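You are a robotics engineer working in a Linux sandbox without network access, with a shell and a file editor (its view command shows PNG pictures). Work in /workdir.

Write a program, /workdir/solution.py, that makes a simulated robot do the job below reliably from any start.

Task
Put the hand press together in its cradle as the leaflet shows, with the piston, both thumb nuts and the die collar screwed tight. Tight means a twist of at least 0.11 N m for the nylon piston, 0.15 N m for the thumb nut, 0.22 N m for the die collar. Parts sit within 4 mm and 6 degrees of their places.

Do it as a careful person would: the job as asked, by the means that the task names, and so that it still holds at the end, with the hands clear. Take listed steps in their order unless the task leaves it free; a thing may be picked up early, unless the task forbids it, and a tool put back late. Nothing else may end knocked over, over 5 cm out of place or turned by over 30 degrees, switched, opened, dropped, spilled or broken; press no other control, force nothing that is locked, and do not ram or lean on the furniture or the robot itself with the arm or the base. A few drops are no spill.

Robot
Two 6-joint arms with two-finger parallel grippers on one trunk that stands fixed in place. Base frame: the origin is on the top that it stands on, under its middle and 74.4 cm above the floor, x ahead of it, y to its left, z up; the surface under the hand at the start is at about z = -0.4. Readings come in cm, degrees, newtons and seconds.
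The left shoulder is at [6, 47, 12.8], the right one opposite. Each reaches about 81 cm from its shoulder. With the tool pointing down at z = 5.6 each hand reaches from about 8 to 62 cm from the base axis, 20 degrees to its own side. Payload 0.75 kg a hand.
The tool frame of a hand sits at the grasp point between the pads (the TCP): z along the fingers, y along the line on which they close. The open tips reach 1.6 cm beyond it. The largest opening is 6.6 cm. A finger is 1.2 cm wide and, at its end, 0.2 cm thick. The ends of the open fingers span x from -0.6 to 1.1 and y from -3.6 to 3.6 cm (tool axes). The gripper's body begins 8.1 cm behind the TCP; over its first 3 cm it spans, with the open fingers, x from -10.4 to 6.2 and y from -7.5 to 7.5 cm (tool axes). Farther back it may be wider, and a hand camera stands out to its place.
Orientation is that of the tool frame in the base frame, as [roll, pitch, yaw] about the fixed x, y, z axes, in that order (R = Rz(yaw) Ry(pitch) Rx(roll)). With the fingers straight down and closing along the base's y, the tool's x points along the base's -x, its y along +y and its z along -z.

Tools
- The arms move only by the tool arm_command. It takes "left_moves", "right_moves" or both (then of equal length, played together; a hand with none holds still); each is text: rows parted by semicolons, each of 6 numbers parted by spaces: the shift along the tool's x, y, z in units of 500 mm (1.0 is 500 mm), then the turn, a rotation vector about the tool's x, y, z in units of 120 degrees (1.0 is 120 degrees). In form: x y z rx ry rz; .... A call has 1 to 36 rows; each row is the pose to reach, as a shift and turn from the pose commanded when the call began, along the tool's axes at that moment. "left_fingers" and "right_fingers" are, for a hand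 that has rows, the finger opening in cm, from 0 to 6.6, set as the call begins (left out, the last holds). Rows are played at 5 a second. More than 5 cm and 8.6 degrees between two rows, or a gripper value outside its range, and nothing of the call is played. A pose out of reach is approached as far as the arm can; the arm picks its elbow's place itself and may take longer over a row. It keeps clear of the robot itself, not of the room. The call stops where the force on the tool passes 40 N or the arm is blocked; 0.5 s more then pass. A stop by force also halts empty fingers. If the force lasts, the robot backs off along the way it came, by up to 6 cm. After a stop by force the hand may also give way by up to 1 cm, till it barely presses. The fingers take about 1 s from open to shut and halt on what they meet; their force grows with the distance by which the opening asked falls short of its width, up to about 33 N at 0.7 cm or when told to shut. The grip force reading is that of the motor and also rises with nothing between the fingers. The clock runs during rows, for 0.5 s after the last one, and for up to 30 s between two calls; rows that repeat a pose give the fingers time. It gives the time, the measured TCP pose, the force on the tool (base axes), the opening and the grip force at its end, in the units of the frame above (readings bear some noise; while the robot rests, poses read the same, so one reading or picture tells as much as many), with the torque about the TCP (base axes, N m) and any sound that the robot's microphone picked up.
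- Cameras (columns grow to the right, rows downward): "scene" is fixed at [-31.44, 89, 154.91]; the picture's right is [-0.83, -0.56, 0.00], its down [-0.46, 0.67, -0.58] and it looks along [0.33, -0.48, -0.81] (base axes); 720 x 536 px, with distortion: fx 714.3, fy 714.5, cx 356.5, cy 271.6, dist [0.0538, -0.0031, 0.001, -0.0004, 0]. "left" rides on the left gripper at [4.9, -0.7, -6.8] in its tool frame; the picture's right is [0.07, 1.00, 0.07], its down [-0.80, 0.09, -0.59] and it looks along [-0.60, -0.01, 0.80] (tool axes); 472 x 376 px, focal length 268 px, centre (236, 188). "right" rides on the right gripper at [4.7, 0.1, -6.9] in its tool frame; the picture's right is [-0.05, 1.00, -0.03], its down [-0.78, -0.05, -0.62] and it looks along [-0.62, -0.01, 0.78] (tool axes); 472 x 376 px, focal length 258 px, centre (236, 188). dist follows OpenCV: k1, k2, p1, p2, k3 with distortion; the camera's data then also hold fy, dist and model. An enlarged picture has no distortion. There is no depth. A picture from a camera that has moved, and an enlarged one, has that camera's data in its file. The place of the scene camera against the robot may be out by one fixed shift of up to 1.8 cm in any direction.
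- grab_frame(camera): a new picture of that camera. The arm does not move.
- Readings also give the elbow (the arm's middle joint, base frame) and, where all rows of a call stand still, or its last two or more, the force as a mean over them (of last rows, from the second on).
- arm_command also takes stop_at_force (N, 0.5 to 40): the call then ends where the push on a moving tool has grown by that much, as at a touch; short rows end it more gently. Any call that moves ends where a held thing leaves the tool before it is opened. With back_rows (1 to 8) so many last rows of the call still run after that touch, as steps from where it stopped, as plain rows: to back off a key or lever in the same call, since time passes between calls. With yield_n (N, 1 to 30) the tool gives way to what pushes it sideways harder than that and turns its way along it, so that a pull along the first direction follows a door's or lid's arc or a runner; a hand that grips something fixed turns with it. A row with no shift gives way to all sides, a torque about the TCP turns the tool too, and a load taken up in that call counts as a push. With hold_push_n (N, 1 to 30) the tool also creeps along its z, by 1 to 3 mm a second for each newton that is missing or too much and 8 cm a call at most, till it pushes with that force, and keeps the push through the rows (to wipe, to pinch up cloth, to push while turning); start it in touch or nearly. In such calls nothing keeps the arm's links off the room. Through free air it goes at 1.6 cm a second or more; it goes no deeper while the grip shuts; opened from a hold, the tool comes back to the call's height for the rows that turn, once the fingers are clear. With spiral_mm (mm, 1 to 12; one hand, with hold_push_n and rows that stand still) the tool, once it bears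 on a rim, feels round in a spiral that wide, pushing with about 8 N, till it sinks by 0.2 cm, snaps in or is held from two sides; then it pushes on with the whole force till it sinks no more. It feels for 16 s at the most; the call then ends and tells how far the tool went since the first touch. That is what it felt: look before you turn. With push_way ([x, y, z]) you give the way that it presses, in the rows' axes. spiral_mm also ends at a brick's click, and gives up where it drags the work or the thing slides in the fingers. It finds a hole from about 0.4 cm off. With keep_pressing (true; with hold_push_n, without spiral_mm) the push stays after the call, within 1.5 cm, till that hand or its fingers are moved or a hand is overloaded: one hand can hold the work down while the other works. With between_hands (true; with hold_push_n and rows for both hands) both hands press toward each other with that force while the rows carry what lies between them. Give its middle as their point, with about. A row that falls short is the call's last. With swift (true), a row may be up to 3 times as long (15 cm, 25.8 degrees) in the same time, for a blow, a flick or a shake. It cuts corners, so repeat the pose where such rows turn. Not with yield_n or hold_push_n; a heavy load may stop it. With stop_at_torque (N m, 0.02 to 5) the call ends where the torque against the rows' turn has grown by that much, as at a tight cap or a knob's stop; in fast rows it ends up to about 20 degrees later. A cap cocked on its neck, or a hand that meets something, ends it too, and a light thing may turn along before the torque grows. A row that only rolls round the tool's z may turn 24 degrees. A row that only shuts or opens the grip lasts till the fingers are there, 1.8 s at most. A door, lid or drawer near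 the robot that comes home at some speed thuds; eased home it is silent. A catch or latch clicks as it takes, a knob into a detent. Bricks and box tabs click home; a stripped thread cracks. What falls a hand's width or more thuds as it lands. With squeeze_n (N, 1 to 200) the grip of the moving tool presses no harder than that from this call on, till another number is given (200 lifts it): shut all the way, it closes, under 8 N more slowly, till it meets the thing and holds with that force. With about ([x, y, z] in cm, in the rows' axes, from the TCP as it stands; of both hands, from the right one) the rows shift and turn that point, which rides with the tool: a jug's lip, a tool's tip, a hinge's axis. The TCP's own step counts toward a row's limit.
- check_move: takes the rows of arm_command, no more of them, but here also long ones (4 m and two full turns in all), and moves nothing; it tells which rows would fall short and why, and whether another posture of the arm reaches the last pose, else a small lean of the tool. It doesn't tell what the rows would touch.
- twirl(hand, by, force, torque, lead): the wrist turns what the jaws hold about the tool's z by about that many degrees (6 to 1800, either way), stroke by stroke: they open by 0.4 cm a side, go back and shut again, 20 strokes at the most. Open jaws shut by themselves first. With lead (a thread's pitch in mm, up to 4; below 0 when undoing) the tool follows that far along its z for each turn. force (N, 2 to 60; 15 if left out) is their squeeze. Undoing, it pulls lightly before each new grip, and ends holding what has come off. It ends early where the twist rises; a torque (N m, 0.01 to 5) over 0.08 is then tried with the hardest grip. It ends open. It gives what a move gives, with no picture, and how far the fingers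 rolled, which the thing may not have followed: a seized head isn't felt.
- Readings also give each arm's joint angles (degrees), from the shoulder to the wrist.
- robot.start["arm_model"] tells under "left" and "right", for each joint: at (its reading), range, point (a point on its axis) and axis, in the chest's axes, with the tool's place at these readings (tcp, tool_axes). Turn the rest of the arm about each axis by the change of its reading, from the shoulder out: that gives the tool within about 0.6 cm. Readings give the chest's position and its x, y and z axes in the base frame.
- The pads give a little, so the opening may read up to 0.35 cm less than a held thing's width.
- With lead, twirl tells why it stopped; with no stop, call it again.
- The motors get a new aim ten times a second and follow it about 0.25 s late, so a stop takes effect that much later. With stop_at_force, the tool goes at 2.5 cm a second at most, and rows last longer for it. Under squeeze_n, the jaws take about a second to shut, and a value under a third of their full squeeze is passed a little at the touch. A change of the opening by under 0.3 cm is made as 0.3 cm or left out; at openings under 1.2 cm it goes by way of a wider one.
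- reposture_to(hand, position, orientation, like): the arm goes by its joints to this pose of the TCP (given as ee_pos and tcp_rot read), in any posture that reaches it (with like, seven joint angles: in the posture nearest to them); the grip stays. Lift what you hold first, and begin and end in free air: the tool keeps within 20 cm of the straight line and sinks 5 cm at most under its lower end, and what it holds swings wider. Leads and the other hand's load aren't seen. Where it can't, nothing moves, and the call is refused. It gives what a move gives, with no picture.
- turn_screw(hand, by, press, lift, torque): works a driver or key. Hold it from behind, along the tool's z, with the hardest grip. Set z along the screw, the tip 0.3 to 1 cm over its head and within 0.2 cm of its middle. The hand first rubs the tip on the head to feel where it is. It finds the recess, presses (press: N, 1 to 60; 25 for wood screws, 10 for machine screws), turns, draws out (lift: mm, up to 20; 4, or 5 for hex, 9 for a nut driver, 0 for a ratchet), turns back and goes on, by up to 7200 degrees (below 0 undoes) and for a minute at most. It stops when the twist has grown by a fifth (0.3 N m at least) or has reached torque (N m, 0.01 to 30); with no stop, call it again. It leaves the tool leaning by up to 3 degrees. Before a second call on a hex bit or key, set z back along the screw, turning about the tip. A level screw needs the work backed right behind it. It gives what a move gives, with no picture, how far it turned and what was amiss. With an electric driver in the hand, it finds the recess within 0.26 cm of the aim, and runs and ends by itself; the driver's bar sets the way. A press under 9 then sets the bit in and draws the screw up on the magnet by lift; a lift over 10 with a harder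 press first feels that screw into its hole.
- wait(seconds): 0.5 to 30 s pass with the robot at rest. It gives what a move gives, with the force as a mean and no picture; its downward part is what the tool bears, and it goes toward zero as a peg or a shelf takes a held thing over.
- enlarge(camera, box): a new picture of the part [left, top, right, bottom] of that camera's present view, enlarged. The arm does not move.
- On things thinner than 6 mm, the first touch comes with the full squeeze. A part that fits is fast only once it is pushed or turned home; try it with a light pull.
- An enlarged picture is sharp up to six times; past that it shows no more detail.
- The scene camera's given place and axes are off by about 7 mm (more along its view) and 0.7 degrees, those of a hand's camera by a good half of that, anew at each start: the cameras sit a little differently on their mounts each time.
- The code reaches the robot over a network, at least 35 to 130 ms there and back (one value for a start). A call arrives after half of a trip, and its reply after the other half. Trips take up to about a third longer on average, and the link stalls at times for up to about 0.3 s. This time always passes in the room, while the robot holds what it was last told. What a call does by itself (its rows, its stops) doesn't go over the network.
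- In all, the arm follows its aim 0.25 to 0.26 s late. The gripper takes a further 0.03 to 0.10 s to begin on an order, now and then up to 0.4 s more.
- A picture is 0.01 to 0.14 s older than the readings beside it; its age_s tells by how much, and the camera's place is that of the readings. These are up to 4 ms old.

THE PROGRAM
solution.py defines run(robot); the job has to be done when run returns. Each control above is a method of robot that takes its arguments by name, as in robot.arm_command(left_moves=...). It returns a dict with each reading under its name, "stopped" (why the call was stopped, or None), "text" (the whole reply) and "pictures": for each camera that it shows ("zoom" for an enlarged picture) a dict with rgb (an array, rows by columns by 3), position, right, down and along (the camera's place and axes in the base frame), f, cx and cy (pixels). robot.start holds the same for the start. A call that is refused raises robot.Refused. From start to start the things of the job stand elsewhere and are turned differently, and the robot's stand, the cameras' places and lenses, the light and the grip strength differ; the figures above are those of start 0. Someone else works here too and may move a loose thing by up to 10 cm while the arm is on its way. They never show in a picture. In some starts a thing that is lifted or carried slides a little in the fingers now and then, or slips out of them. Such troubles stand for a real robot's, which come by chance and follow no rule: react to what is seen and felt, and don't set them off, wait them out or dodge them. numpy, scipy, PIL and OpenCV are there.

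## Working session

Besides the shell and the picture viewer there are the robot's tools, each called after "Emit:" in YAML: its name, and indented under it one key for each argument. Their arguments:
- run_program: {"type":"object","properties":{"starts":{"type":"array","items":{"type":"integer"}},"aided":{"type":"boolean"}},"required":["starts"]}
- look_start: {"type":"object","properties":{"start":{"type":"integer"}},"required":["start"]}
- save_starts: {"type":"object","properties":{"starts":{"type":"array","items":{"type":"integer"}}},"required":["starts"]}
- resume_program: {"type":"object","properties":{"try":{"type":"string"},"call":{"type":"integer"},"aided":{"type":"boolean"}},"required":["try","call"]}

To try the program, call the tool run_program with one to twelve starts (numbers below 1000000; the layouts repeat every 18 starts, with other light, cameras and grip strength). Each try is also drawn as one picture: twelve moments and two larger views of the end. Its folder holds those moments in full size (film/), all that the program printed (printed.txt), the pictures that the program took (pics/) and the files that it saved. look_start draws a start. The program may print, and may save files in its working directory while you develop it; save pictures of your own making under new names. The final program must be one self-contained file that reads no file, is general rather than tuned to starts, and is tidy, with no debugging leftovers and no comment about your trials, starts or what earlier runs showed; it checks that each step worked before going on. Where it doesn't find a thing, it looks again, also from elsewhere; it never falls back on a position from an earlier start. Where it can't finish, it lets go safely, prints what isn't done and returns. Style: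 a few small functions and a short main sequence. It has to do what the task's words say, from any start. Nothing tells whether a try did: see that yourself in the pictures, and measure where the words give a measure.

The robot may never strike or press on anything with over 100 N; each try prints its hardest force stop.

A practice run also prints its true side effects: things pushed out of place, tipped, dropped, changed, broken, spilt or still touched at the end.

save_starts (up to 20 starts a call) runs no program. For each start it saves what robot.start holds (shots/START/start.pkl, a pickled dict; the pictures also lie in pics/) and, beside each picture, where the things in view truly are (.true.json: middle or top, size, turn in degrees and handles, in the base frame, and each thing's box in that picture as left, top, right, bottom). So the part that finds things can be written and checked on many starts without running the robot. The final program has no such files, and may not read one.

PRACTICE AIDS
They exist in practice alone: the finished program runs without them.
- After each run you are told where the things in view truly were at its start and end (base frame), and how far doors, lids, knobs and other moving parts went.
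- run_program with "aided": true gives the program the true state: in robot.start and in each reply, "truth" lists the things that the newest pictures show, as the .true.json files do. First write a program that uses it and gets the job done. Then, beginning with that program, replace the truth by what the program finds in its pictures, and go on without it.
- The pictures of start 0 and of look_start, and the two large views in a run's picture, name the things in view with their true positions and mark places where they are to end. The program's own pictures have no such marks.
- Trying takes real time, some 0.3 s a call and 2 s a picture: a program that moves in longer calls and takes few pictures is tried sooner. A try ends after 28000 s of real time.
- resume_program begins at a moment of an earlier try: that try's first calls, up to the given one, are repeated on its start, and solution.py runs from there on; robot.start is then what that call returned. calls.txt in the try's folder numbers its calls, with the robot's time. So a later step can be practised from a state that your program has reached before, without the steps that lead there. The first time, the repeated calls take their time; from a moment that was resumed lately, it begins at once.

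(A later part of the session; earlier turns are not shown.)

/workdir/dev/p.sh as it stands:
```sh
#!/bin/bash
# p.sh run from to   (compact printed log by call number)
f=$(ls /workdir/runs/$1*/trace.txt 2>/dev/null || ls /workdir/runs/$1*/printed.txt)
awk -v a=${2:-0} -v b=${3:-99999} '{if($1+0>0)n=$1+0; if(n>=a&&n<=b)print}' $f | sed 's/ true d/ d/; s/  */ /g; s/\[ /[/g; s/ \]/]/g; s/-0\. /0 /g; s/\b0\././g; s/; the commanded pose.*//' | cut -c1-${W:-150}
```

Emit:
run_program:
  starts: [165,166,167,168,169,170,171,174,175,176,177,179]
  aided: true

```text
start 165: the program ran to its end; ended at 2029 s after 1696 calls; force stops 0; side effects: none; picture: runs/039_start165/film.png
truly, at the start (base frame, cm): pale press bar middle [22.8, 28.0, 2.9], turned 84.0 degrees; brass barrel middle [44.8, -48.2, 3.6], turned 96.0 degrees; dark press bar middle [33.3, 26.8, 2.3], turned 66.0 degrees; steel die middle [26.7, -42.0, 1.2], turned 116.0 degrees; nylon piston middle [30.2, -33.6, 1.9], turned -28.0 degrees; thumb nut middle [33.4, -40.7, 1.2], turned 132.0 degrees; thumb nut middle [36.3, -32.2, 1.2], turned 148.0 degrees; die collar middle [46.6, -34.5, 1.0], turned -124.0 degrees; brass parts board middle [35.8, -41.6, 0.9], turned -83.0 degrees; press cradle middle [32.7, -10.6, 4.3], turned -93.0 degrees; ribbed bar board middle [28.1, 27.4, 0.7], turned -96.0 degrees; hand press leaflet middle [64.0, -5.2, 13.0], turned -89.0 degrees
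truly, at the end (base frame, cm): pale press bar middle [32.8, -10.5, 5.2], turned 87.0 degrees; brass barrel middle [32.7, -10.4, 9.7], turned -93.0 degrees; dark press bar middle [32.7, -10.4, 7.5], turned 87.0 degrees; steel die middle [32.7, -10.4, 13.0], turned 113.0 degrees; thumb nut middle [32.5, -15.4, 8.9], turned -59.0 degrees; thumb nut middle [33.0, -5.5, 8.9], turned -18.0 degrees; die collar middle [32.7, -10.4, 12.7], turned 51.0 degrees; brass parts board middle [35.4, -41.5, 0.9], turned -85.0 degrees; ribbed bar board middle [28.1, 27.4, 0.7], turned -96.0 degrees; press cradle middle [32.7, -10.6, 4.3], turned -93.0 degrees
1695 The press is put together.
1696 end real 2378 cpu 81 rss 438

start 166: the program ran to its end; ended at 1319 s after 1173 calls; force stops 0; side effects: none; picture: runs/039_start166/film.png
truly, at the start (base frame, cm): pale press bar middle [22.8, 17.0, 3.2], turned 103.0 degrees; brass barrel middle [43.5, -46.8, 3.8], turned -25.0 degrees; dark press bar middle [33.6, 19.2, 2.6], turned 107.0 degrees; steel die middle [50.2, -51.9, 1.5], turned 25.0 degrees; nylon piston middle [34.8, -55.8, 2.1], turned 0.0 degrees; thumb nut middle [42.7, -36.8, 0.7], turned -74.0 degrees; thumb nut middle [40.2, -55.9, 1.5], turned -118.0 degrees; die collar middle [55.6, -56.7, 1.5], turned -145.0 degrees; brass parts board middle [42.7, -55.4, 1.1], turned -45.0 degrees; ribbed bar board middle [27.7, 18.1, 1.0], turned -77.0 degrees; press cradle middle [30.8, -20.8, 4.4], turned -75.0 degrees
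truly, at the end (base frame, cm): pale press bar middle [30.8, -20.8, 5.3], turned -75.0 degrees; brass barrel middle [30.9, -20.8, 9.7], turned 104.0 degrees; dark press bar middle [30.9, -20.8, 13.2], turned -76.0 degrees; steel die middle [50.2, -51.9, 1.5], turned 25.0 degrees; nylon piston middle [30.8, -20.8, 8.6], turned 56.0 degrees; thumb nut middle [42.8, -36.3, 0.7], turned -74.0 degrees; thumb nut middle [40.2, -55.9, 1.5], turned -118.0 degrees; die collar middle [55.7, -56.7, 1.5], turned -145.0 degrees; press cradle middle [30.8, -20.8, 4.4], turned -75.0 degrees; hand press leaflet middle [61.3, -11.6, 13.2], turned -78.0 degrees; ribbed bar board middle [27.7, 18.1, 1.0], turned -77.0 degrees; brass parts board middle [42.7, -55.4, 1.1], turned -45.0 degrees
590 barrel: the right arm was stopped: stopped in row 7 (right hand): the held thing left the tool; the commanded pose is now the meas
649 barrel: the barrel was not where it was expected
687 barrel: the right arm was stopped: stopped in row 6 (right hand): the held thing left the tool; the commanded pose is now the meas
748 barrel: the barrel was not where it was expected
1068 dark bar: the barrel was not where it was expected
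1089 dark bar: the barrel was not where it was expected
1110 dark bar: the barrel was not where it was expected
1131 dark bar: the barrel was not where it was expected
1152 dark bar: the barrel was not where it was expected
1173 dark bar: the barrel was not where it was expected
1173 DEV ABORT
1173 end real 1459 cpu 113 rss 438

start 167: the program ran to its end; ended at 2535 s after 1971 calls; force stops 0; side effects: none; picture: runs/039_start167/film.png
truly, at the start (base frame, cm): pale press bar middle [26.3, 48.0, 2.7], turned 96.0 degrees; brass barrel middle [31.7, -29.6, 3.7], turned -5.0 degrees; dark press bar middle [35.9, 46.5, 2.0], turned 90.0 degrees; steel die middle [35.4, -13.6, 1.1], turned -171.0 degrees; nylon piston middle [44.3, -33.2, 1.5], turned 28.0 degrees; thumb nut middle [27.4, -13.5, 1.1], turned 152.0 degrees; thumb nut middle [42.2, -14.4, 1.1], turned 48.0 degrees; die collar middle [44.1, -18.1, 1.2], turned -113.0 degrees; press cradle middle [25.7, 9.9, 4.4], turned -87.0 degrees; brass parts board middle [34.8, -23.6, 0.7], turned -99.0 degrees; hand press leaflet middle [59.7, 4.1, 12.8], turned -91.0 degrees; ribbed bar board middle [30.4, 47.4, 0.5], turned -99.0 degrees
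truly, at the end (base frame, cm): pale press bar middle [25.7, 10.1, 5.3], turned -87.0 degrees; brass barrel middle [25.6, 10.1, 10.1], turned 92.0 degrees; dark press bar middle [25.7, 10.1, 7.8], turned -87.0 degrees; steel die middle [25.6, 10.2, 13.6], turned -108.0 degrees; thumb nut middle [25.9, 4.9, 9.3], turned 88.0 degrees; thumb nut middle [25.4, 15.4, 9.3], turned -126.0 degrees; die collar middle [25.6, 10.1, 13.3], turned 73.0 degrees; ribbed bar board middle [30.4, 47.4, 0.5], turned -99.0 degrees; brass parts board middle [34.8, -23.6, 0.7], turned -99.0 degrees; press cradle middle [25.7, 9.9, 4.4], turned -87.0 degrees
318 piston: the right arm has no clear way
1592 die: the fingers did not get round the die
1622 die: the fingers did not get round the die
1743 collar: the collar was not where it was expected
1762 collar: the fingers did not get round the collar
1969 The press is put together.
1971 end real 2995 cpu 95 rss 438

start 168: the program ran to its end; ended at 2311 s after 1885 calls; force stops 0; side effects: none; picture: runs/039_start168/film.png
truly, at the start (base frame, cm): pale press bar middle [20.8, 16.0, 2.5], turned 126.0 degrees; brass barrel middle [40.6, -40.2, 3.0], turned -109.0 degrees; dark press bar middle [29.8, 22.5, 1.9], turned -54.0 degrees; steel die middle [32.1, -38.7, 0.6], turned 43.0 degrees; nylon piston middle [34.7, -53.9, 0.9], turned 121.0 degrees; thumb nut middle [49.5, -35.4, 0.6], turned 123.0 degrees; thumb nut middle [37.3, -61.4, -0.2], turned -77.0 degrees; die collar middle [45.0, -55.3, 0.7], turned 39.0 degrees; press cradle middle [29.9, -17.3, 3.6], turned -80.0 degrees; brass parts board middle [42.6, -45.6, 0.2], turned -80.0 degrees; ribbed bar board middle [24.9, 19.0, 0.2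], turned -54.0 degrees
truly, at the end (base frame, cm): pale press bar middle [29.9, -17.1, 4.5], turned 100.0 degrees; brass barrel middle [29.9, -17.1, 8.9], turned -81.0 degrees; dark press bar middle [29.9, -17.1, 6.8], turned 100.0 degrees; steel die middle [29.9, -17.1, 12.2], turned 27.0 degrees; thumb nut middle [30.6, -22.0, 8.2], turned -149.0 degrees; die collar middle [29.9, -17.1, 11.9], turned 120.0 degrees; brass parts board middle [42.6, -45.6, 0.2], turned -80.0 degrees; ribbed bar board middle [24.9, 19.0, 0.2], turned -54.0 degrees; press cradle middle [29.9, -17.2, 3.6], turned -80.0 degrees
1020 nut: the fingers did not get round the nut
1052 nut: the fingers did not get round the nut
1883 The press is put together.
1885 end real 2980 cpu 89 rss 439

start 169: the program ran to its end; ended at 2154 s after 1657 calls; force stops 0; side effects: none; picture: runs/039_start169/film.png
truly, at the start (base frame, cm): pale press bar middle [30.0, 40.1, 3.4], turned 91.0 degrees; brass barrel middle [40.1, -19.6, 3.9], turned -90.0 degrees; dark press bar middle [39.0, 38.4, 2.7], turned -99.0 degrees; steel die middle [35.1, -41.3, 1.6], turned -177.0 degrees; nylon piston middle [46.5, -29.3, 2.2], turned -106.0 degrees; thumb nut middle [48.4, -35.3, 1.6], turned 176.0 degrees; thumb nut middle [45.6, -38.9, 1.6], turned 7.0 degrees; die collar middle [48.1, -42.8, 1.6], turned 48.0 degrees; press cradle middle [29.3, -1.8, 4.7], turned -89.0 degrees; brass parts board middle [38.7, -34.0, 1.2], turned -78.0 degrees; hand press leaflet middle [61.0, 1.7, 13.3], turned -85.0 degrees; ribbed bar board middle [34.0, 39.3, 1.0], turned -99.0 degrees
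truly, at the end (base frame, cm): pale press bar middle [29.3, -2.0, 5.6], turned 91.0 degrees; brass barrel middle [29.3, -2.0, 10.3], turned 92.0 degrees; dark press bar middle [29.3, -2.0, 8.1], turned -89.0 degrees; steel die middle [29.3, -1.9, 13.7], turned 101.0 degrees; thumb nut middle [29.2, 3.2, 9.5], turned -152.0 degrees; thumb nut middle [29.5, -7.1, 9.5], turned 97.0 degrees; die collar middle [29.3, -2.0, 13.4], turned -43.0 degrees; ribbed bar board middle [34.0, 39.3, 1.0], turned -99.0 degrees; brass parts board middle [38.6, -34.0, 1.2], turned -79.0 degrees
1656 The press is put together.
1657 end real 2750 cpu 86 rss 436

start 170: the program ran to its end; ended at 2890 s after 2337 calls; force stops 0; side effects: none; picture: runs/039_start170/film.png
truly, at the start (base frame, cm): pale press bar middle [26.6, 45.6, 3.2], turned 80.0 degrees; brass barrel middle [39.6, -19.6, 3.9], turned 116.0 degrees; dark press bar middle [39.1, 42.0, 2.6], turned 102.0 degrees; steel die middle [44.8, -14.1, 1.2], turned 140.0 degrees; nylon piston middle [25.6, -37.3, 1.3], turned -79.0 degrees; thumb nut middle [29.2, -15.6, 1.5], turned 170.0 degrees; thumb nut middle [32.1, -25.6, 1.5], turned -47.0 degrees; die collar middle [31.0, -36.0, 0.8], turned 103.0 degrees; brass parts board middle [34.4, -21.8, 1.1], turned -87.0 degrees; press cradle middle [25.0, 8.2, 4.6], turned -87.0 degrees; hand press leaflet middle [57.6, 3.4, 13.3], turned -90.0 degrees; ribbed bar board middle [32.1, 43.9, 1.0], turned -91.0 degrees
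truly, at the end (base frame, cm): pale press bar middle [25.0, 8.0, 5.4], turned -87.0 degrees; brass barrel middle [25.0, 7.9, 9.9], turned 94.0 degrees; dark press bar middle [25.0, 7.9, 7.8], turned 93.0 degrees; thumb nut middle [24.7, 12.9, 9.1], turned -8.0 degrees; thumb nut middle [25.4, 3.0, 9.1], turned 77.0 degrees; die collar middle [31.0, -36.0, 0.8], turned 103.0 degrees; press cradle middle [25.0, 8.2, 4.6], turned -87.0 degrees; brass parts board middle [34.1, -22.0, 1.1], turned -88.0 degrees; hand press leaflet middle [57.6, 3.4, 13.3], turned -90.0 degrees; ribbed bar board middle [32.1, 43.9, 1.0], turned -91.0 degrees
376 pale bar: the pale bar does not go on
2337 DEV ABORT
2337 end real 3511 cpu 96 rss 437

start 171: the program ran to its end; ended at 1929 s after 1812 calls; force stops 0; side effects: none; picture: runs/039_start171/film.png
truly, at the start (base frame, cm): pale press bar middle [23.4, 40.1, 2.5], turned 99.0 degrees; brass barrel middle [38.7, -32.4, 3.1], turned 172.0 degrees; dark press bar middle [31.7, 39.4, 1.9], turned 103.0 degrees; nylon piston middle [29.6, -39.5, 1.4], turned 18.0 degrees; thumb nut middle [17.3, -22.5, 0.0], turned 92.0 degrees; die collar middle [39.0, -24.8, 0.8], turned 35.0 degrees; press cradle middle [23.3, 3.6, 3.8], turned -93.0 degrees; brass parts board middle [29.7, -29.3, 0.3], turned -94.0 degrees; hand press leaflet middle [56.2, 1.4, 12.5], turned -99.0 degrees; ribbed bar board middle [28.5, 39.9, 0.2], turned -92.0 degrees
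truly, at the end (base frame, cm): pale press bar middle [23.4, 3.6, 4.7], turned -93.0 degrees; brass barrel middle [23.4, 3.6, 9.2], turned 87.0 degrees; dark press bar middle [23.4, 3.5, 9.5], turned 90.0 degrees; steel die middle [24.2, -22.4, 0.7], turned 66.0 degrees; nylon piston middle [23.4, 3.6, 8.1], turned -82.0 degrees; thumb nut middle [17.3, -22.5, 0.0], turned 92.0 degrees; thumb nut middle [36.7, -38.0, 0.7], turned 140.0 degrees; die collar middle [39.0, -24.8, 0.8], turned 35.0 degrees; press cradle middle [23.3, 3.6, 3.8], turned -93.0 degrees; brass parts board middle [29.7, -29.3, 0.4], turned -94.0 degrees; hand press leaflet middle [56.2, 1.4, 12.5], turned -99.0 degrees; pink food colour bottle middle [35.7, -82.3, 39.8], turned -93.0 degrees; lid middle [35.7, -82.3, 44.3], turned -93.0 degrees; ribbed bar board middle [28.5, 39.9, 0.2], turned -92.0 degrees
387 piston: the left arm has no clear way
1015 dark bar: the dark bar was not where it was expected
1209 dark bar: the dark bar was not where it was expected
1281 dark bar: the dark bar was not where it was expected
1474 dark bar: the dark bar was not where it was expected
1546 dark bar: the dark bar was not where it was expected
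1739 dark bar: the dark bar was not where it was expected
1812 dark bar: the dark bar was not where it was expected
1812 DEV ABORT
1812 end real 2057 cpu 183 rss 437

start 174: the program ran to its end; ended at 2292 s after 1843 calls; force stops 0; side effects: none; picture: runs/039_start174/film.png
truly, at the start (base frame, cm): pale press bar middle [26.4, 42.9, 3.2], turned -103.0 degrees; brass barrel middle [45.9, -25.5, 3.7], turned 96.0 degrees; dark press bar middle [37.5, 40.9, 2.6], turned 73.0 degrees; steel die middle [30.3, -21.2, 1.3], turned -36.0 degrees; nylon piston middle [26.0, -31.4, 1.6], turned -142.0 degrees; thumb nut middle [28.7, -24.4, 1.3], turned -19.0 degrees; thumb nut middle [37.8, -40.9, 1.3], turned 124.0 degrees; die collar middle [28.9, -44.6, 1.0], turned 64.0 degrees; press cradle middle [32.9, 1.7, 4.4], turned -107.0 degrees; brass parts board middle [36.6, -31.6, 0.9], turned -91.0 degrees; hand press leaflet middle [61.1, 5.2, 13.0], turned -91.0 degrees; ribbed bar board middle [31.3, 41.8, 0.9], turned -103.0 degrees
truly, at the end (base frame, cm): pale press bar middle [32.9, 1.6, 5.2], turned 73.0 degrees; brass barrel middle [32.9, 1.6, 9.7], turned 71.0 degrees; dark press bar middle [32.8, 1.6, 7.6], turned -107.0 degrees; steel die middle [32.9, 1.6, 13.1], turned -115.0 degrees; thumb nut middle [34.4, 6.3, 9.0], turned -74.0 degrees; thumb nut middle [31.3, -3.1, 9.0], turned 65.0 degrees; die collar middle [32.9, 1.6, 12.7], turned 19.0 degrees; ribbed bar board middle [31.3, 41.8, 0.9], turned -103.0 degrees; brass parts board middle [36.6, -31.6, 0.9], turned -91.0 degrees
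950 nut: the nut was not where it was expected
1841 The press is put together.
1843 end real 2818 cpu 90 rss 436

start 175: the program ran to its end; ended at 2845 s after 2176 calls; force stops 0; side effects: none; picture: runs/039_start175/film.png
truly, at the start (base frame, cm): pale press bar middle [36.6, 40.7, 3.2], turned -111.0 degrees; brass barrel middle [41.4, -23.0, 3.7], turned -89.0 degrees; dark press bar middle [45.7, 40.3, 2.6], turned 85.0 degrees; steel die middle [19.2, -28.2, 0.7], turned 73.0 degrees; nylon piston middle [33.0, -18.1, 2.0], turned -144.0 degrees; thumb nut middle [24.2, -20.8, 1.4], turned -156.0 degrees; thumb nut middle [18.1, -36.9, 0.7], turned 151.0 degrees; die collar middle [28.4, -33.6, 1.5], turned 108.0 degrees; press cradle middle [33.6, 3.3, 4.4], turned -124.0 degrees; hand press leaflet middle [59.2, -3.6, 13.2], turned -101.0 degrees; brass parts board middle [31.9, -27.2, 1.1], turned -96.0 degrees; ribbed bar board middle [40.8, 40.7, 1.0], turned -95.0 degrees
truly, at the end (base frame, cm): pale press bar middle [33.7, 3.4, 5.2], turned 56.0 degrees; brass barrel middle [33.7, 3.4, 9.6], turned -124.0 degrees; dark press bar middle [33.7, 3.4, 7.5], turned -124.0 degrees; steel die middle [33.7, 3.5, 12.8], turned 43.0 degrees; thumb nut middle [31.0, -0.6, 8.8], turned 171.0 degrees; thumb nut middle [36.4, 7.4, 8.8], turned 52.0 degrees; die collar middle [33.7, 3.4, 12.5], turned 60.0 degrees; ribbed bar board middle [40.8, 40.7, 1.0], turned -95.0 degrees; brass parts board middle [31.9, -27.2, 1.1], turned -96.0 degrees
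212 pale bar: the left arm was stopped: stopped in row 5 (left hand): the held thing left the tool; the commanded pose is now the meas
1422 nut: the fingers did not get round the nut
1797 die: the fingers did not get round the die
1936 collar: the fingers did not get round the collar
2000 collar: the die was not where it was expected
2174 The press is put together.
2176 end real 3217 cpu 102 rss 437

start 176: the program ran to its end; ended at 2520 s after 1915 calls; force stops 0; side effects: none; picture: runs/039_start176/film.png
truly, at the start (base frame, cm): pale press bar middle [15.4, 21.0, 2.5], turned 101.0 degrees; brass barrel middle [44.5, -38.6, 3.3], turned 102.0 degrees; dark press bar middle [24.0, 22.7, 1.9], turned 98.0 degrees; steel die middle [39.5, -54.9, 0.9], turned -54.0 degrees; nylon piston middle [43.6, -50.3, 1.6], turned -122.0 degrees; thumb nut middle [32.3, -56.8, 0.9], turned -126.0 degrees; thumb nut middle [32.6, -36.6, 0.9], turned -5.0 degrees; die collar middle [23.9, -36.6, 0.6], turned -58.0 degrees; press cradle middle [25.4, -14.9, 4.0], turned -79.0 degrees; hand press leaflet middle [54.4, -6.5, 12.6], turned -79.0 degrees; brass parts board middle [36.4, -46.0, 0.5], turned -77.0 degrees; ribbed bar board middle [19.1, 21.8, 0.3], turned -79.0 degrees
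truly, at the end (base frame, cm): pale press bar middle [25.4, -15.0, 4.8], turned 101.0 degrees; brass barrel middle [25.4, -15.1, 9.4], turned 99.0 degrees; dark press bar middle [25.4, -15.1, 7.2], turned -80.0 degrees; steel die middle [25.4, -15.1, 12.7], turned 43.0 degrees; thumb nut middle [26.2, -20.0, 8.6], turned 17.0 degrees; thumb nut middle [24.6, -10.1, 8.6], turned 141.0 degrees; die collar middle [25.4, -15.1, 12.4], turned 48.0 degrees; brass parts board middle [36.4, -46.0, 0.5], turned -77.0 degrees; ribbed bar board middle [19.1, 21.7, 0.3], turned -79.0 degrees; press cradle middle [25.4, -14.9, 4.0], turned -79.0 degrees
279 pale bar: the right arm was stopped: stopped in row 6 (right hand): the held thing left the tool; the commanded pose is now the me
333 pale bar: the pale bar was not where it was expected
1913 The press is put together.
1915 end real 3155 cpu 90 rss 438

start 177: the program ran to its end; ended at 2155 s after 1846 calls; force stops 0; side effects: none; picture: runs/039_start177/film.png
truly, at the start (base frame, cm): pale press bar middle [27.2, 32.0, 2.3], turned 97.0 degrees; brass barrel middle [37.9, -40.8, 3.3], turned 110.0 degrees; dark press bar middle [35.3, 33.3, 1.6], turned 97.0 degrees; steel die middle [42.9, -31.1, 0.7], turned -115.0 degrees; nylon piston middle [25.7, -39.7, 1.4], turned -21.0 degrees; thumb nut middle [24.0, -30.5, 0.7], turned 22.0 degrees; thumb nut middle [42.4, -36.2, 0.7], turned -94.0 degrees; die collar middle [24.6, -48.4, 0.7], turned -168.0 degrees; press cradle middle [28.9, -5.1, 4.0], turned -87.0 degrees; ribbed bar board middle [32.3, 32.4, 0.0], turned -78.0 degrees; hand press leaflet middle [59.2, 1.5, 12.3], turned -97.0 degrees; brass parts board middle [32.2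, -42.7, 0.3], turned -91.0 degrees
truly, at the end (base frame, cm): pale press bar middle [29.0, -5.1, 4.9], turned 93.0 degrees; brass barrel middle [29.0, -5.1, 9.8], turned -91.0 degrees; dark press bar middle [29.1, -5.0, 9.6], turned -92.0 degrees; steel die middle [42.9, -31.1, 0.7], turned -115.0 degrees; nylon piston middle [29.0, -5.1, 8.5], turned 129.0 degrees; thumb nut middle [23.9, -30.5, 0.7], turned 22.0 degrees; thumb nut middle [42.4, -36.2, 0.7], turned -94.0 degrees; die collar middle [24.6, -48.4, 0.7], turned -168.0 degrees; press cradle middle [28.9, -5.1, 4.0], turned -87.0 degrees; ribbed bar board middle [32.3, 32.4, 0.0], turned -78.0 degrees; brass parts board middle [32.1, -42.7, 0.3], turned -91.0 degrees; hand press leaflet middle [59.2, 1.5, 12.3], turned -97.0 degrees
219 pale bar: the left arm was stopped: stopped in row 5 (left hand): the held thing left the tool; the commanded pose is now the meas
1050 dark bar: the dark bar does not go on
1285 dark bar: the dark bar was not where it was expected
1480 dark bar: the dark bar was not where it was expected
1541 dark bar: the barrel was not where it was expected
1722 dark bar: the barrel was not where it was expected
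1783 dark bar: the barrel was not where it was expected
1846 dark bar: the dark bar was not where it was expected
1846 DEV ABORT
1846 end real 2607 cpu 110 rss 438

start 179: the program ran to its end; ended at 2850 s after 2101 calls; force stops 0; side effects: none; picture: runs/039_start179/film.png
truly, at the start (base frame, cm): pale press bar middle [33.5, 44.5, 2.5], turned -75.0 degrees; brass barrel middle [32.9, -17.4, 3.2], turned 46.0 degrees; dark press bar middle [42.0, 47.0, 1.9], turned 88.0 degrees; steel die middle [17.3, -31.4, 0.8], turned 93.0 degrees; nylon piston middle [31.2, -33.8, 1.4], turned 80.0 degrees; thumb nut middle [13.3, -13.4, 0.0], turned -81.0 degrees; die collar middle [23.5, -33.1, 0.8], turned -106.0 degrees; hand press leaflet middle [54.4, -5.0, 12.5], turned -104.0 degrees; press cradle middle [27.0, 8.6, 3.9], turned -115.0 degrees; brass parts board middle [23.4, -24.5, 0.4], turned -98.0 degrees; ribbed bar board middle [37.7, 45.6, 0.3], turned -89.0 degrees
truly, at the end (base frame, cm): pale press bar middle [27.0, 8.6, 4.8], turned -115.0 degrees; brass barrel middle [27.0, 8.5, 9.4], turned 65.0 degrees; dark press bar middle [27.0, 8.5, 7.2], turned -115.0 degrees; steel die middle [27.0, 8.5, 12.8], turned 12.0 degrees; nylon piston middle [27.0, 8.6, 8.2], turned -130.0 degrees; thumb nut middle [29.1, 13.1, 8.6], turned -80.0 degrees; thumb nut middle [24.9, 3.9, 8.6], turned -84.0 degrees; die collar middle [27.0, 8.5, 12.4], turned -23.0 degrees; ribbed bar board middle [37.8, 45.8, 0.3], turned -89.0 degrees; brass parts board middle [23.4, -24.7, 0.4], turned -99.0 degrees; pink food colour bottle middle [20.4, -76.9, 39.9], turned -103.0 degrees; lid middle [20.4, -76.9, 44.3], turned -103.0 degrees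; press cradle middle [27.0, 8.6, 3.9], turned -115.0 degrees; empty pink food colour bottle middle [20.4, -85.6, 39.9], turned -94.0 degrees
373 piston: the fingers did not get round the piston
846 dark bar: the cradle has moved
923 dark bar: the barrel was not where it was expected
1907 collar: the fingers did not get round the collar
2099 The press is put together.
2101 end real 3274 cpu 104 rss 438
```

```bash
cd /workdir; cp -r src dev/src_039; W=150 dev/p.sh 039_start166 985 1070; echo; W=150 dev/p.sh 039_start171 740 1015
```

```text
 990 1176 hand dark bar m0.84 open .24 shift [-.01 -.03 .49] turn [-.2 3.3 -.1] d[.3 .1 -.1] tilt 1 yaw -76.0
1010 1189 see r barrel 3 m0.51 at [29.97 -21.25 9.77] moved [-1.18 -.64 .02] tilt .1 d[-.9 -.5 .1] tilt 0 yaw 104.0
1010 1189 see r dark bar 3 m0.75 at [31.17 -20.71 13.15] moved [1.2 .54 -.12] tilt .3 d[.3 .1 -.] tilt 1 yaw -76.0
1010 1189 finish dark bar False [.2 -1.29 5.51] tilt .3 yaw -1.2
1010 1189 attempt
1016 1197 see r barrel 3 m0.42 at [29.88 -21.35 9.61] moved [-.09 -.09 -.16] tilt .3 d[-1. -.5 -.1] tilt 0 yaw 104.0
1031 1205 see r cradle 3 m0.21 at [30.12 -21.31 4.3] moved [.2 .03 -.27] tilt 6.4 d[-.7 -.5 -.1] tilt 0 yaw -75.0
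1068 1243 scan 7
1068 1243 seek cradle [31.08 -20.7 4.36] tilt 0 m0.49 [31.08 -20.7 4.36] d[.3 .1 -.] tilt 0 yaw -75.0
1068 1243 !! dark bar: the barrel was not where it was expected
1068 1243 attempt

 740 901 hand dark bar m0.70 open .18 shift [-.09 . .07] turn [.1 0 .] d[-.3 .1 -.1] tilt 1 yaw 86.0
 744 901 see l cradle 1 m0.75 at [23.08 3.73 3.91] moved [.08 -.24 .08] tilt .3 d[-.2 .1 .1] tilt 0 yaw -93.0
 749 917 home 3 [.01 -.03 .05] [-.1 0 -.3] elbow 97
 753 917 hand dark bar m0.73 open .18 shift [.01 .03 .02] turn [.2 .3 .] d[-.2 .1 -.1] tilt 0 yaw 86.0
 756 921 sink .79 True [. -.05 -.78] push 3
 760 921 hand dark bar m0.74 open .18 shift [-.05 .01 .01] turn [-.1 .2 -.] d[-.2 .1 -.1] tilt 1 yaw 86.0
 760 921 lower dark bar True height 5.74
 762 930 stir [-.05 .13 -.54] push 0
 766 930 hand dark bar m0.76 open .24 shift [.03 .11 -.59] turn [.2 -3.9 -1.] d[-.2 .1 -.1] tilt 3 yaw 87.0
 772 933 hand dark bar m0.71 open .24 shift [-.09 .14 .51] turn [-.2 3.3 -.9] d[-.2 . -.1] tilt 0 yaw 87.0
 793 946 see l barrel 3 m0.64 at [23.59 3.88 9.27] moved [.64 -.06 -.07] tilt .1 d[.2 .1 .1] tilt 0 yaw 86.0
 793 946 see l dark bar 3 m0.69 at [23.07 4.03 12.89] moved [-.52 .16 -.] tilt .5 d[-.3 .1 -.] tilt 0 yaw 87.0
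 793 946 finish dark bar False [.13 .52 5.84] tilt .5 yaw -.7
 793 946 attempt
 799 953 see l barrel 3 m0.55 at [23.12 3.88 9.33] moved [-.47 0 .06] tilt .3 d[-.3 .1 .1] tilt 0 yaw 86.0
 814 960 see l dark bar 3 m0.69 at [23.08 4.03 12.91] moved [.46 0 -.05] tilt .6 d[-.3 .1 .] tilt 0 yaw 87.0
 814 960 pick left dark bar lean 0 strain .1
 819 972 home 0 [-.01 .09 .42] [-.6 -.3 -.1] elbow 94
 823 972 see l dark bar 1 m0.77 at [23.08 3.97 12.79] moved [0 -.06 -.12] tilt .6 d[-.3 .1 -.1] tilt 0 yaw 87.0
 832 983 sink 3.22 True [0 -.1 -3.3] push 2
 839 987 hand dark bar m0.71 open .18 shift [-.01 .1 .88] turn [.2 5.4 -.5] d[-.3 .1 -.] tilt 6 yaw 88.0
 845 990 hand dark bar m0.70 open .18 shift [0 -.04 .55] turn [-.3 3.6 .2] d[-.2 .2 -.1] tilt 3 yaw 88.0
 849 990 see l cradle 1 m0.81 at [23.1 3.77 3.93] moved [-.04 -.16 .1] tilt .2 d[-.2 .2 .1] tilt 0 yaw -93.0
 854 1006 home 3 [.02 -.03 .22] [-.6 .1 .] elbow 104
 858 1006 hand dark bar m0.73 open .18 shift [.02 .02 .02] turn [-.1 .2 .] d[-.2 .1 -.] tilt 0 yaw 88.0
 863 1012 sink .96 True [.08 -.07 -.99] push 5
 867 1012 hand dark bar m0.74 open .18 shift [-.05 -.01 -.2] turn [.1 -1.6 .1] d[-.3 .1 -.1] tilt 2 yaw 88.0
 867 1012 lower dark bar True height 5.91
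 869 1021 stir [.01 .16 -.5] push -1
 873 1021 hand dark bar m0.73 open .24 shift [-.1 -.05 -.78] turn [.5 -5.1 .2] d[-.3 .1 -.1] tilt 6 yaw 87.0
 879 1023 hand dark bar m0.66 open .24 shift [.08 .02 1.02] turn [-.5 7. -.1] d[-.2 .1 -.] tilt 1 yaw 88.0
 900 1037 see l barrel 3 m0.00 at [23.12 3.88 9.33] moved [. . .] tilt .3 d[-.3 .1 .1] tilt 0 yaw 86.0
 900 1037 see l dark bar 3 m0.69 at [23.07 3.98 12.94] moved [-.07 .1 -.02] tilt .6 d[-.2 .2 .] tilt 1 yaw 88.0
 900 1037 begun dark bar [.11 .08 5.82] tilt .6 yaw .4
 907 1060 home 4 [.04 .02 .18] [-.3 -.3 -.2] elbow 74
 939 1092 sink 6.62 False [.02 -.17 -4.02] push 34
 962 1106 see l barrel 3 m0.61 at [23.1 3.72 9.29] moved [-.01 -.16 -.04] tilt .8 d[-.3 .1 .1] tilt 0 yaw 87.0
 962 1106 see l dark bar 3 m0.20 at [23.11 3.75 6.24] moved [.06 -.04 -.83] tilt 3.1 d[-.3 .2 -3.3] tilt 3 yaw 90.0
 977 1114 see l cradle 3 m0.54 at [23.01 3.83 3.73] moved [-.11 .13 -.05] tilt .3 d[-.3 .2 -.1] tilt 0 yaw -93.0
1015 1157 scan 7
1015 1157 seek dark bar [22.94 3.89 7.03] tilt 0 m0.24 [19.08 -10.12 1.02] d[-.5 .4 -2.5] tilt 3 yaw 90.0
1015 1157 !! dark bar: the dark bar was not where it was expected
1015 1157 attempt
```

```bash
cd /workdir && W=150 dev/p.sh 039_start177 690 1290 | grep -v "cradle 1\|attempt" | sed 's/dark bar/db/; s/ open .[0-9]*//' | cut -c1-125
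```

```text
 691 863 see r barrel 3 m0.72 at [37.51 -40.86 3.43] moved [.03 .01 .06] tilt .2 d[-.4 -.1 .1] tilt 0 yaw 110.0
 691 863 pick right barrel lean 0 strain .0
 695 872 home 0 [.04 -.03 .11] [.2 -.2 -.] elbow 118
 696 872 see r barrel 1 m0.79 at [37.53 -40.89 3.41] moved [.02 -.04 -.02] tilt .2 d[-.4 -.1 .1] tilt 0 yaw 110.0
 704 882 sink 2.91 True [-.05 .01 -2.92] push 4
 708 886 hand barrel m0.79.05 shift [-.11 -.03 .03] turn [-.2 -4. -2.] d[-.3 -.1 .2] tilt 2 yaw 112.0
 712 895 hand barrel m0.85.05 shift [-.01 0 -.03] turn [.1 .1 -.1] d[0 . .2] tilt 2 yaw -88.0
 718 900 home 0 [.01 .02 -.03] [0 .2 .] elbow 68
 719 900 hand barrel m0.86.05 shift [.01 -.04 -.01] turn [.1 0 -.1] d[0 0 .1] tilt 0 yaw -88.0
 726 909 sink 2.03 True [-.01 .03 -2.22] push 1
 727 909 hand barrel m0.84.07 shift [. -.01 .64] turn [.7 . -3.5] d[. . .1] tilt 1 yaw -84.0
 736 921 sink 3.44 False [.05 .02 -3.16] push 9
 737 921 hand barrel m0.84.07 shift [-.04 .02 .] turn [-.5 -.4 -.] d[. . .1] tilt 0 yaw -84.0
 737 921 lower barrel True height .13
 740 923 hand barrel m0.85.07 shift [0 0 -.01] turn [0 0 -.] d[. . .1] tilt 0 yaw -84.0
 742 925 hand barrel m0.85.07 shift [-.02 -.01 -.01] turn [0 . -.1] d[0 . .1] tilt 0 yaw -88.0
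 761 935 see r pale bar 3 m0.79 at [28.91 -5.26 4.92] moved [. -.02 -.03] tilt .6 d[-.1 -.1 .] tilt 0 yaw 92.0
 761 935 see r barrel 3 m0.68 at [28.86 -5.25 9.85] moved [.01 .06 .13] tilt .1 d[0 0 .] tilt 0 yaw -88.0
 761 935 finish barrel True [.06 -.01 .13] tilt .1 yaw .0
 761 935 ===== db real 1349
 772 960 see l barrel 3 m0.74 at [28.87 -5.35 9.82] moved [.01 -.1 -.03] tilt .0 d[0 -.1 .] tilt 0 yaw -88.0
 788 974 see l db 3 m0.69 at [35.61 33.16 1.59] moved [.02 -.01 .01] tilt .5 d[.3 -.1 -.] tilt 0 yaw 97.0
 788 974 pick left db lean 0 strain .7
 793 988 home 0 [-.01 .03 -.01] [.2 -.2 -.] elbow 128
 797 988 see l db 1 m0.83 at [35.61 33.17 1.6] moved [-.01 . .01] tilt .1 d[.3 -.1 -.] tilt 0 yaw 97.0
 804 998 sink 2.79 True [-.03 -.01 -2.75] push 2
 811 1002 hand db m0.87 shift [.04 . -.07] turn [-.5 -.1 -.3] d[.2 -.1 -.] tilt 2 yaw 98.0
 817 1010 hand db m0.77 shift [-.01 .03 .04] turn [.1 .2 -.] d[0 0 .1] tilt 1 yaw 92.0
 828 1035 home 5 [. -.04 -.06] [-.1 -.1 .1] elbow 66
 832 1035 hand db m0.78 shift [. -.07 .46] turn [.1 2.8 .2] d[0 -.1 .1] tilt 3 yaw 92.0
 832 1035 lower db False height 6.30
 839 1040 hand db m0.80 shift [-.01 .01 -.02] turn [. 0 -.] d[0 0 .] tilt 0 yaw 92.0
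 847 1053 home 2 [.03 -.01 .23] [-.2 -.1 .1] elbow 70
 851 1053 hand db m0.79 shift [.01 -.01 .07] turn [.1 .3 .] d[0 0 .1] tilt 0 yaw 92.0
 855 1059 sink .94 True [.02 . -.99] push 3
 859 1059 hand db m0.77 shift [-.04 .01 -.45] turn [.1 -2.6 .1] d[. -.1 .1] tilt 3 yaw 92.0
 859 1059 lower db True height 6.50
 861 1068 stir [-.05 .19 -.02] push 0
 865 1068 hand db m0.80 shift [. .07 .35] turn [. 2. -.6] d[-.1 -.1 -.] tilt 1 yaw 93.0
 887 1090 see r barrel 3 m0.71 at [29.76 -4.66 9.82] moved [.9 .69 -.] tilt .1 d[.8 .4 .] tilt 0 yaw -88.0
 887 1090 see r db 3 m0.75 at [28.93 -5.15 13.49] moved [-.84 -.48 -.18] tilt .6 d[-.1 0 -.] tilt 1 yaw 93.0
 887 1090 finish db False [.47 -.85 6.02] tilt .6 yaw .9
 893 1098 see r barrel 3 m0.73 at [29.34 -4.97 9.82] moved [-.43 -.31 -.] tilt .4 d[.3 .1 .] tilt 0 yaw -88.0
 909 1107 see r db 3 m0.73 at [28.93 -5.15 13.52] moved [.4 .33 .02] tilt .6 d[-.1 0 .] tilt 1 yaw 93.0
 909 1107 pick right db lean 0 strain .2
 913 1117 home 0 [.12 -.02 .32] [.4 -.6 -.2] elbow 88
 917 1117 see r db 1 m0.85 at [29. -5.14 13.53] moved [.07 .01 .01] tilt .8 d[0 0 .] tilt 1 yaw 93.0
 926 1129 sink 3.12 True [-.06 0 -3.17] push 3
 932 1132 hand db m0.88 shift [.05 -.16 .89] turn [.7 5.8 .6] d[. . .1] tilt 7 yaw 92.0
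 938 1136 hand db m0.88 shift [.6 .02 2.72] turn [.1 17.5 -.3] d[0 0 .] tilt 18 yaw 94.0
 949 1162 home 5 [.01 .03 .08] [.1 .1 -.2] elbow 109
 953 1162 hand db m0.79 shift [.18 .05 .57] turn [.1 3.8 -.3] d[. . -.] tilt 4 yaw 93.0
 953 1162 lower db False height 6.33
 960 1167 hand db m0.23 shift [.07 -.09 .] turn [.5 .6 .7] d[.1 .1 2.5] tilt 16 yaw 92.0
 969 1186 home 3 [.06 .02 .06] [.2 -.1 .1] elbow 112
 973 1186 hand db m0.79 shift [.18 .03 .4] turn [-.5 2.5 -.3] d[0 -.1 .1] tilt 2 yaw 93.0
 973 1186 lower db False height 6.45
 980 1190 hand db m0.87 shift [-.07 .03 .07] turn [-.1 -.2 .1] d[0 . -.] tilt 0 yaw 93.0
 990 1212 home 4 [-.05 -.01 .02] [.2 . -.] elbow 114
 994 1212 hand db m0.84 shift [.04 -.02 .12] turn [. .9 -.] d[0 . .] tilt 1 yaw 93.0
 994 1212 lower db False height 6.73
1000 1214 hand db m0.86 shift [.03 -.01 .03] turn [. .1 .] d[. 0 .] tilt 0 yaw 92.0
1009 1232 home 3 [-.05 .03 .11] [. . .2] elbow 114
1013 1232 hand db m0.84 shift [.05 -.04 .13] turn [.1 .8 .1] d[. 0 -.] tilt 1 yaw 93.0
1013 1232 lower db False height 6.81
1019 1235 hand db m0.85 shift [-.01 .03 .04] turn [-.1 .2 -.1] d[-.1 .1 .] tilt 0 yaw 93.0
1028 1253 home 3 [-.05 -.01 .02] [.1 -.1 .1] elbow 115
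1032 1253 hand db m0.84 shift [.09 -.02 .09] turn [.1 .9 .] d[. . .] tilt 1 yaw 93.0
1032 1253 lower db False height 6.74
1038 1256 hand db m0.85 shift [.01 .01 .01] turn [.1 .1 -.1] d[. . .] tilt 0 yaw 93.0
1046 1270 home 2 [-.03 -.02 .11] [-.2 . -.2] elbow 116
1050 1270 hand db m0.84 shift [.08 .02 .12] turn [. .7 -.] d[. .1 .1] tilt 1 yaw 93.0
1050 1270 lower db False height 6.80
1050 1270 !! db: the dark bar does not go on
1058 1278 hand db m0.81 shift [.09 .01 .08] turn [.1 .8 -.1] d[-.1 .1 .1] tilt 15 yaw 101.0
1063 1286 sink 1.52 True [-.03 .09 -1.49] push 2
1064 1288 set down db [17.93 -11.84 -.23]
1071 1300 see r barrel 3 m0.73 at [28.96 -5.15 9.84] moved [-.38 -.18 .02] tilt .1 d[0 . .] tilt 0 yaw -92.0
1087 1311 see r db 3 m0.69 at [17.99 -12.24 -.18] moved [.06 -.4 .04] tilt .2 d[-.1 .1 .1] tilt 0 yaw 101.0
1087 1311 pick right db lean 0 strain 4.0
1092 1327 home 0 [-.04 -.04 -.18] [. -.1 -.1] elbow 92
1096 1327 see r db 1 m0.82 at [17.94 -12.22 -.23] moved [-.05 .02 -.05] tilt .1 d[-.2 .1 .1] tilt 0 yaw 101.0
1103 1336 sink 2.62 True [-.07 .12 -2.63] push 2
1110 1341 hand db m0.83 shift [.07 -.03 .2] turn [-.2 .9 -.1] d[-.1 .1 .1] tilt 1 yaw 102.0
1117 1352 hand db m0.80 shift [-.07 -.02 .01] turn [. .1 .] d[. 0 .1] tilt 1 yaw -92.0
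1126 1370 home 3 [-.03 .03 -.04] [.1 . -.] elbow 94
1130 1370 hand db m0.85 shift [.05 .04 .07] turn [.1 .4 -.] d[0 -.1 .] tilt 0 yaw -92.0
1133 1374 sink .67 True [.09 .03 -.63] push 4
1137 1374 hand db m0.86 shift [-.02 -.01 -.06] turn [-.1 -.3 .1] d[0 0 .1] tilt 1 yaw -92.0
1137 1374 lower db True height 6.20
1139 1383 stir [-.08 -.03 -.7] push -1
1143 1383 hand db m0.86 shift [0 -.09 -.91] turn [.2 -5.9 .4] d[. . .1] tilt 5 yaw -92.0
1150 1388 hand db m0.85 shift [-.02 -.05 .73] turn [.2 4.9 .2] d[. -.1 .1] tilt 0 yaw -92.0
1171 1403 see r barrel 3 m0.00 at [28.96 -5.15 9.84] moved [. . .] tilt .1 d[0 . .] tilt 0 yaw -91.0
1171 1403 see r db 3 m0.71 at [28.96 -5.2 13.67] moved [-.01 -.04 -.03] tilt .9 d[0 0 .1] tilt 1 yaw -92.0
1171 1403 begun db [.03 -.01 6.18] tilt .9 yaw -.2
1174 1410 home 0 [-.01 .01 .09] [.1 0 .2] elbow 68
1210 1449 sink 6.98 False [.05 .11 -4.37] push 35
1233 1466 see r barrel 3 m0.60 at [29.02 -5.07 9.85] moved [.06 .08 .02] tilt .2 d[. . .1] tilt 0 yaw -91.0
1233 1466 see r db 3 m0.33 at [28.95 -5. 8.54] moved [-.07 .11 1.04] tilt 5.6 d[-.1 0 -1.1] tilt 0 yaw -92.0
1248 1475 see r cradle 3 m0.20 at [29.26 -4.8 4.2] moved [.16 .18 .17] tilt 1.0 d[.4 .3 .2] tilt 0 yaw -87.0
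1285 1516 scan 7
1285 1516 seek cradle [28.91 -5.15 4.08] tilt 0 m0.49 [28.91 -5.15 4.08] d[. -.1 .1] tilt 0 yaw -87.0
1285 1516 !! db: the dark bar was not where it was expected
```

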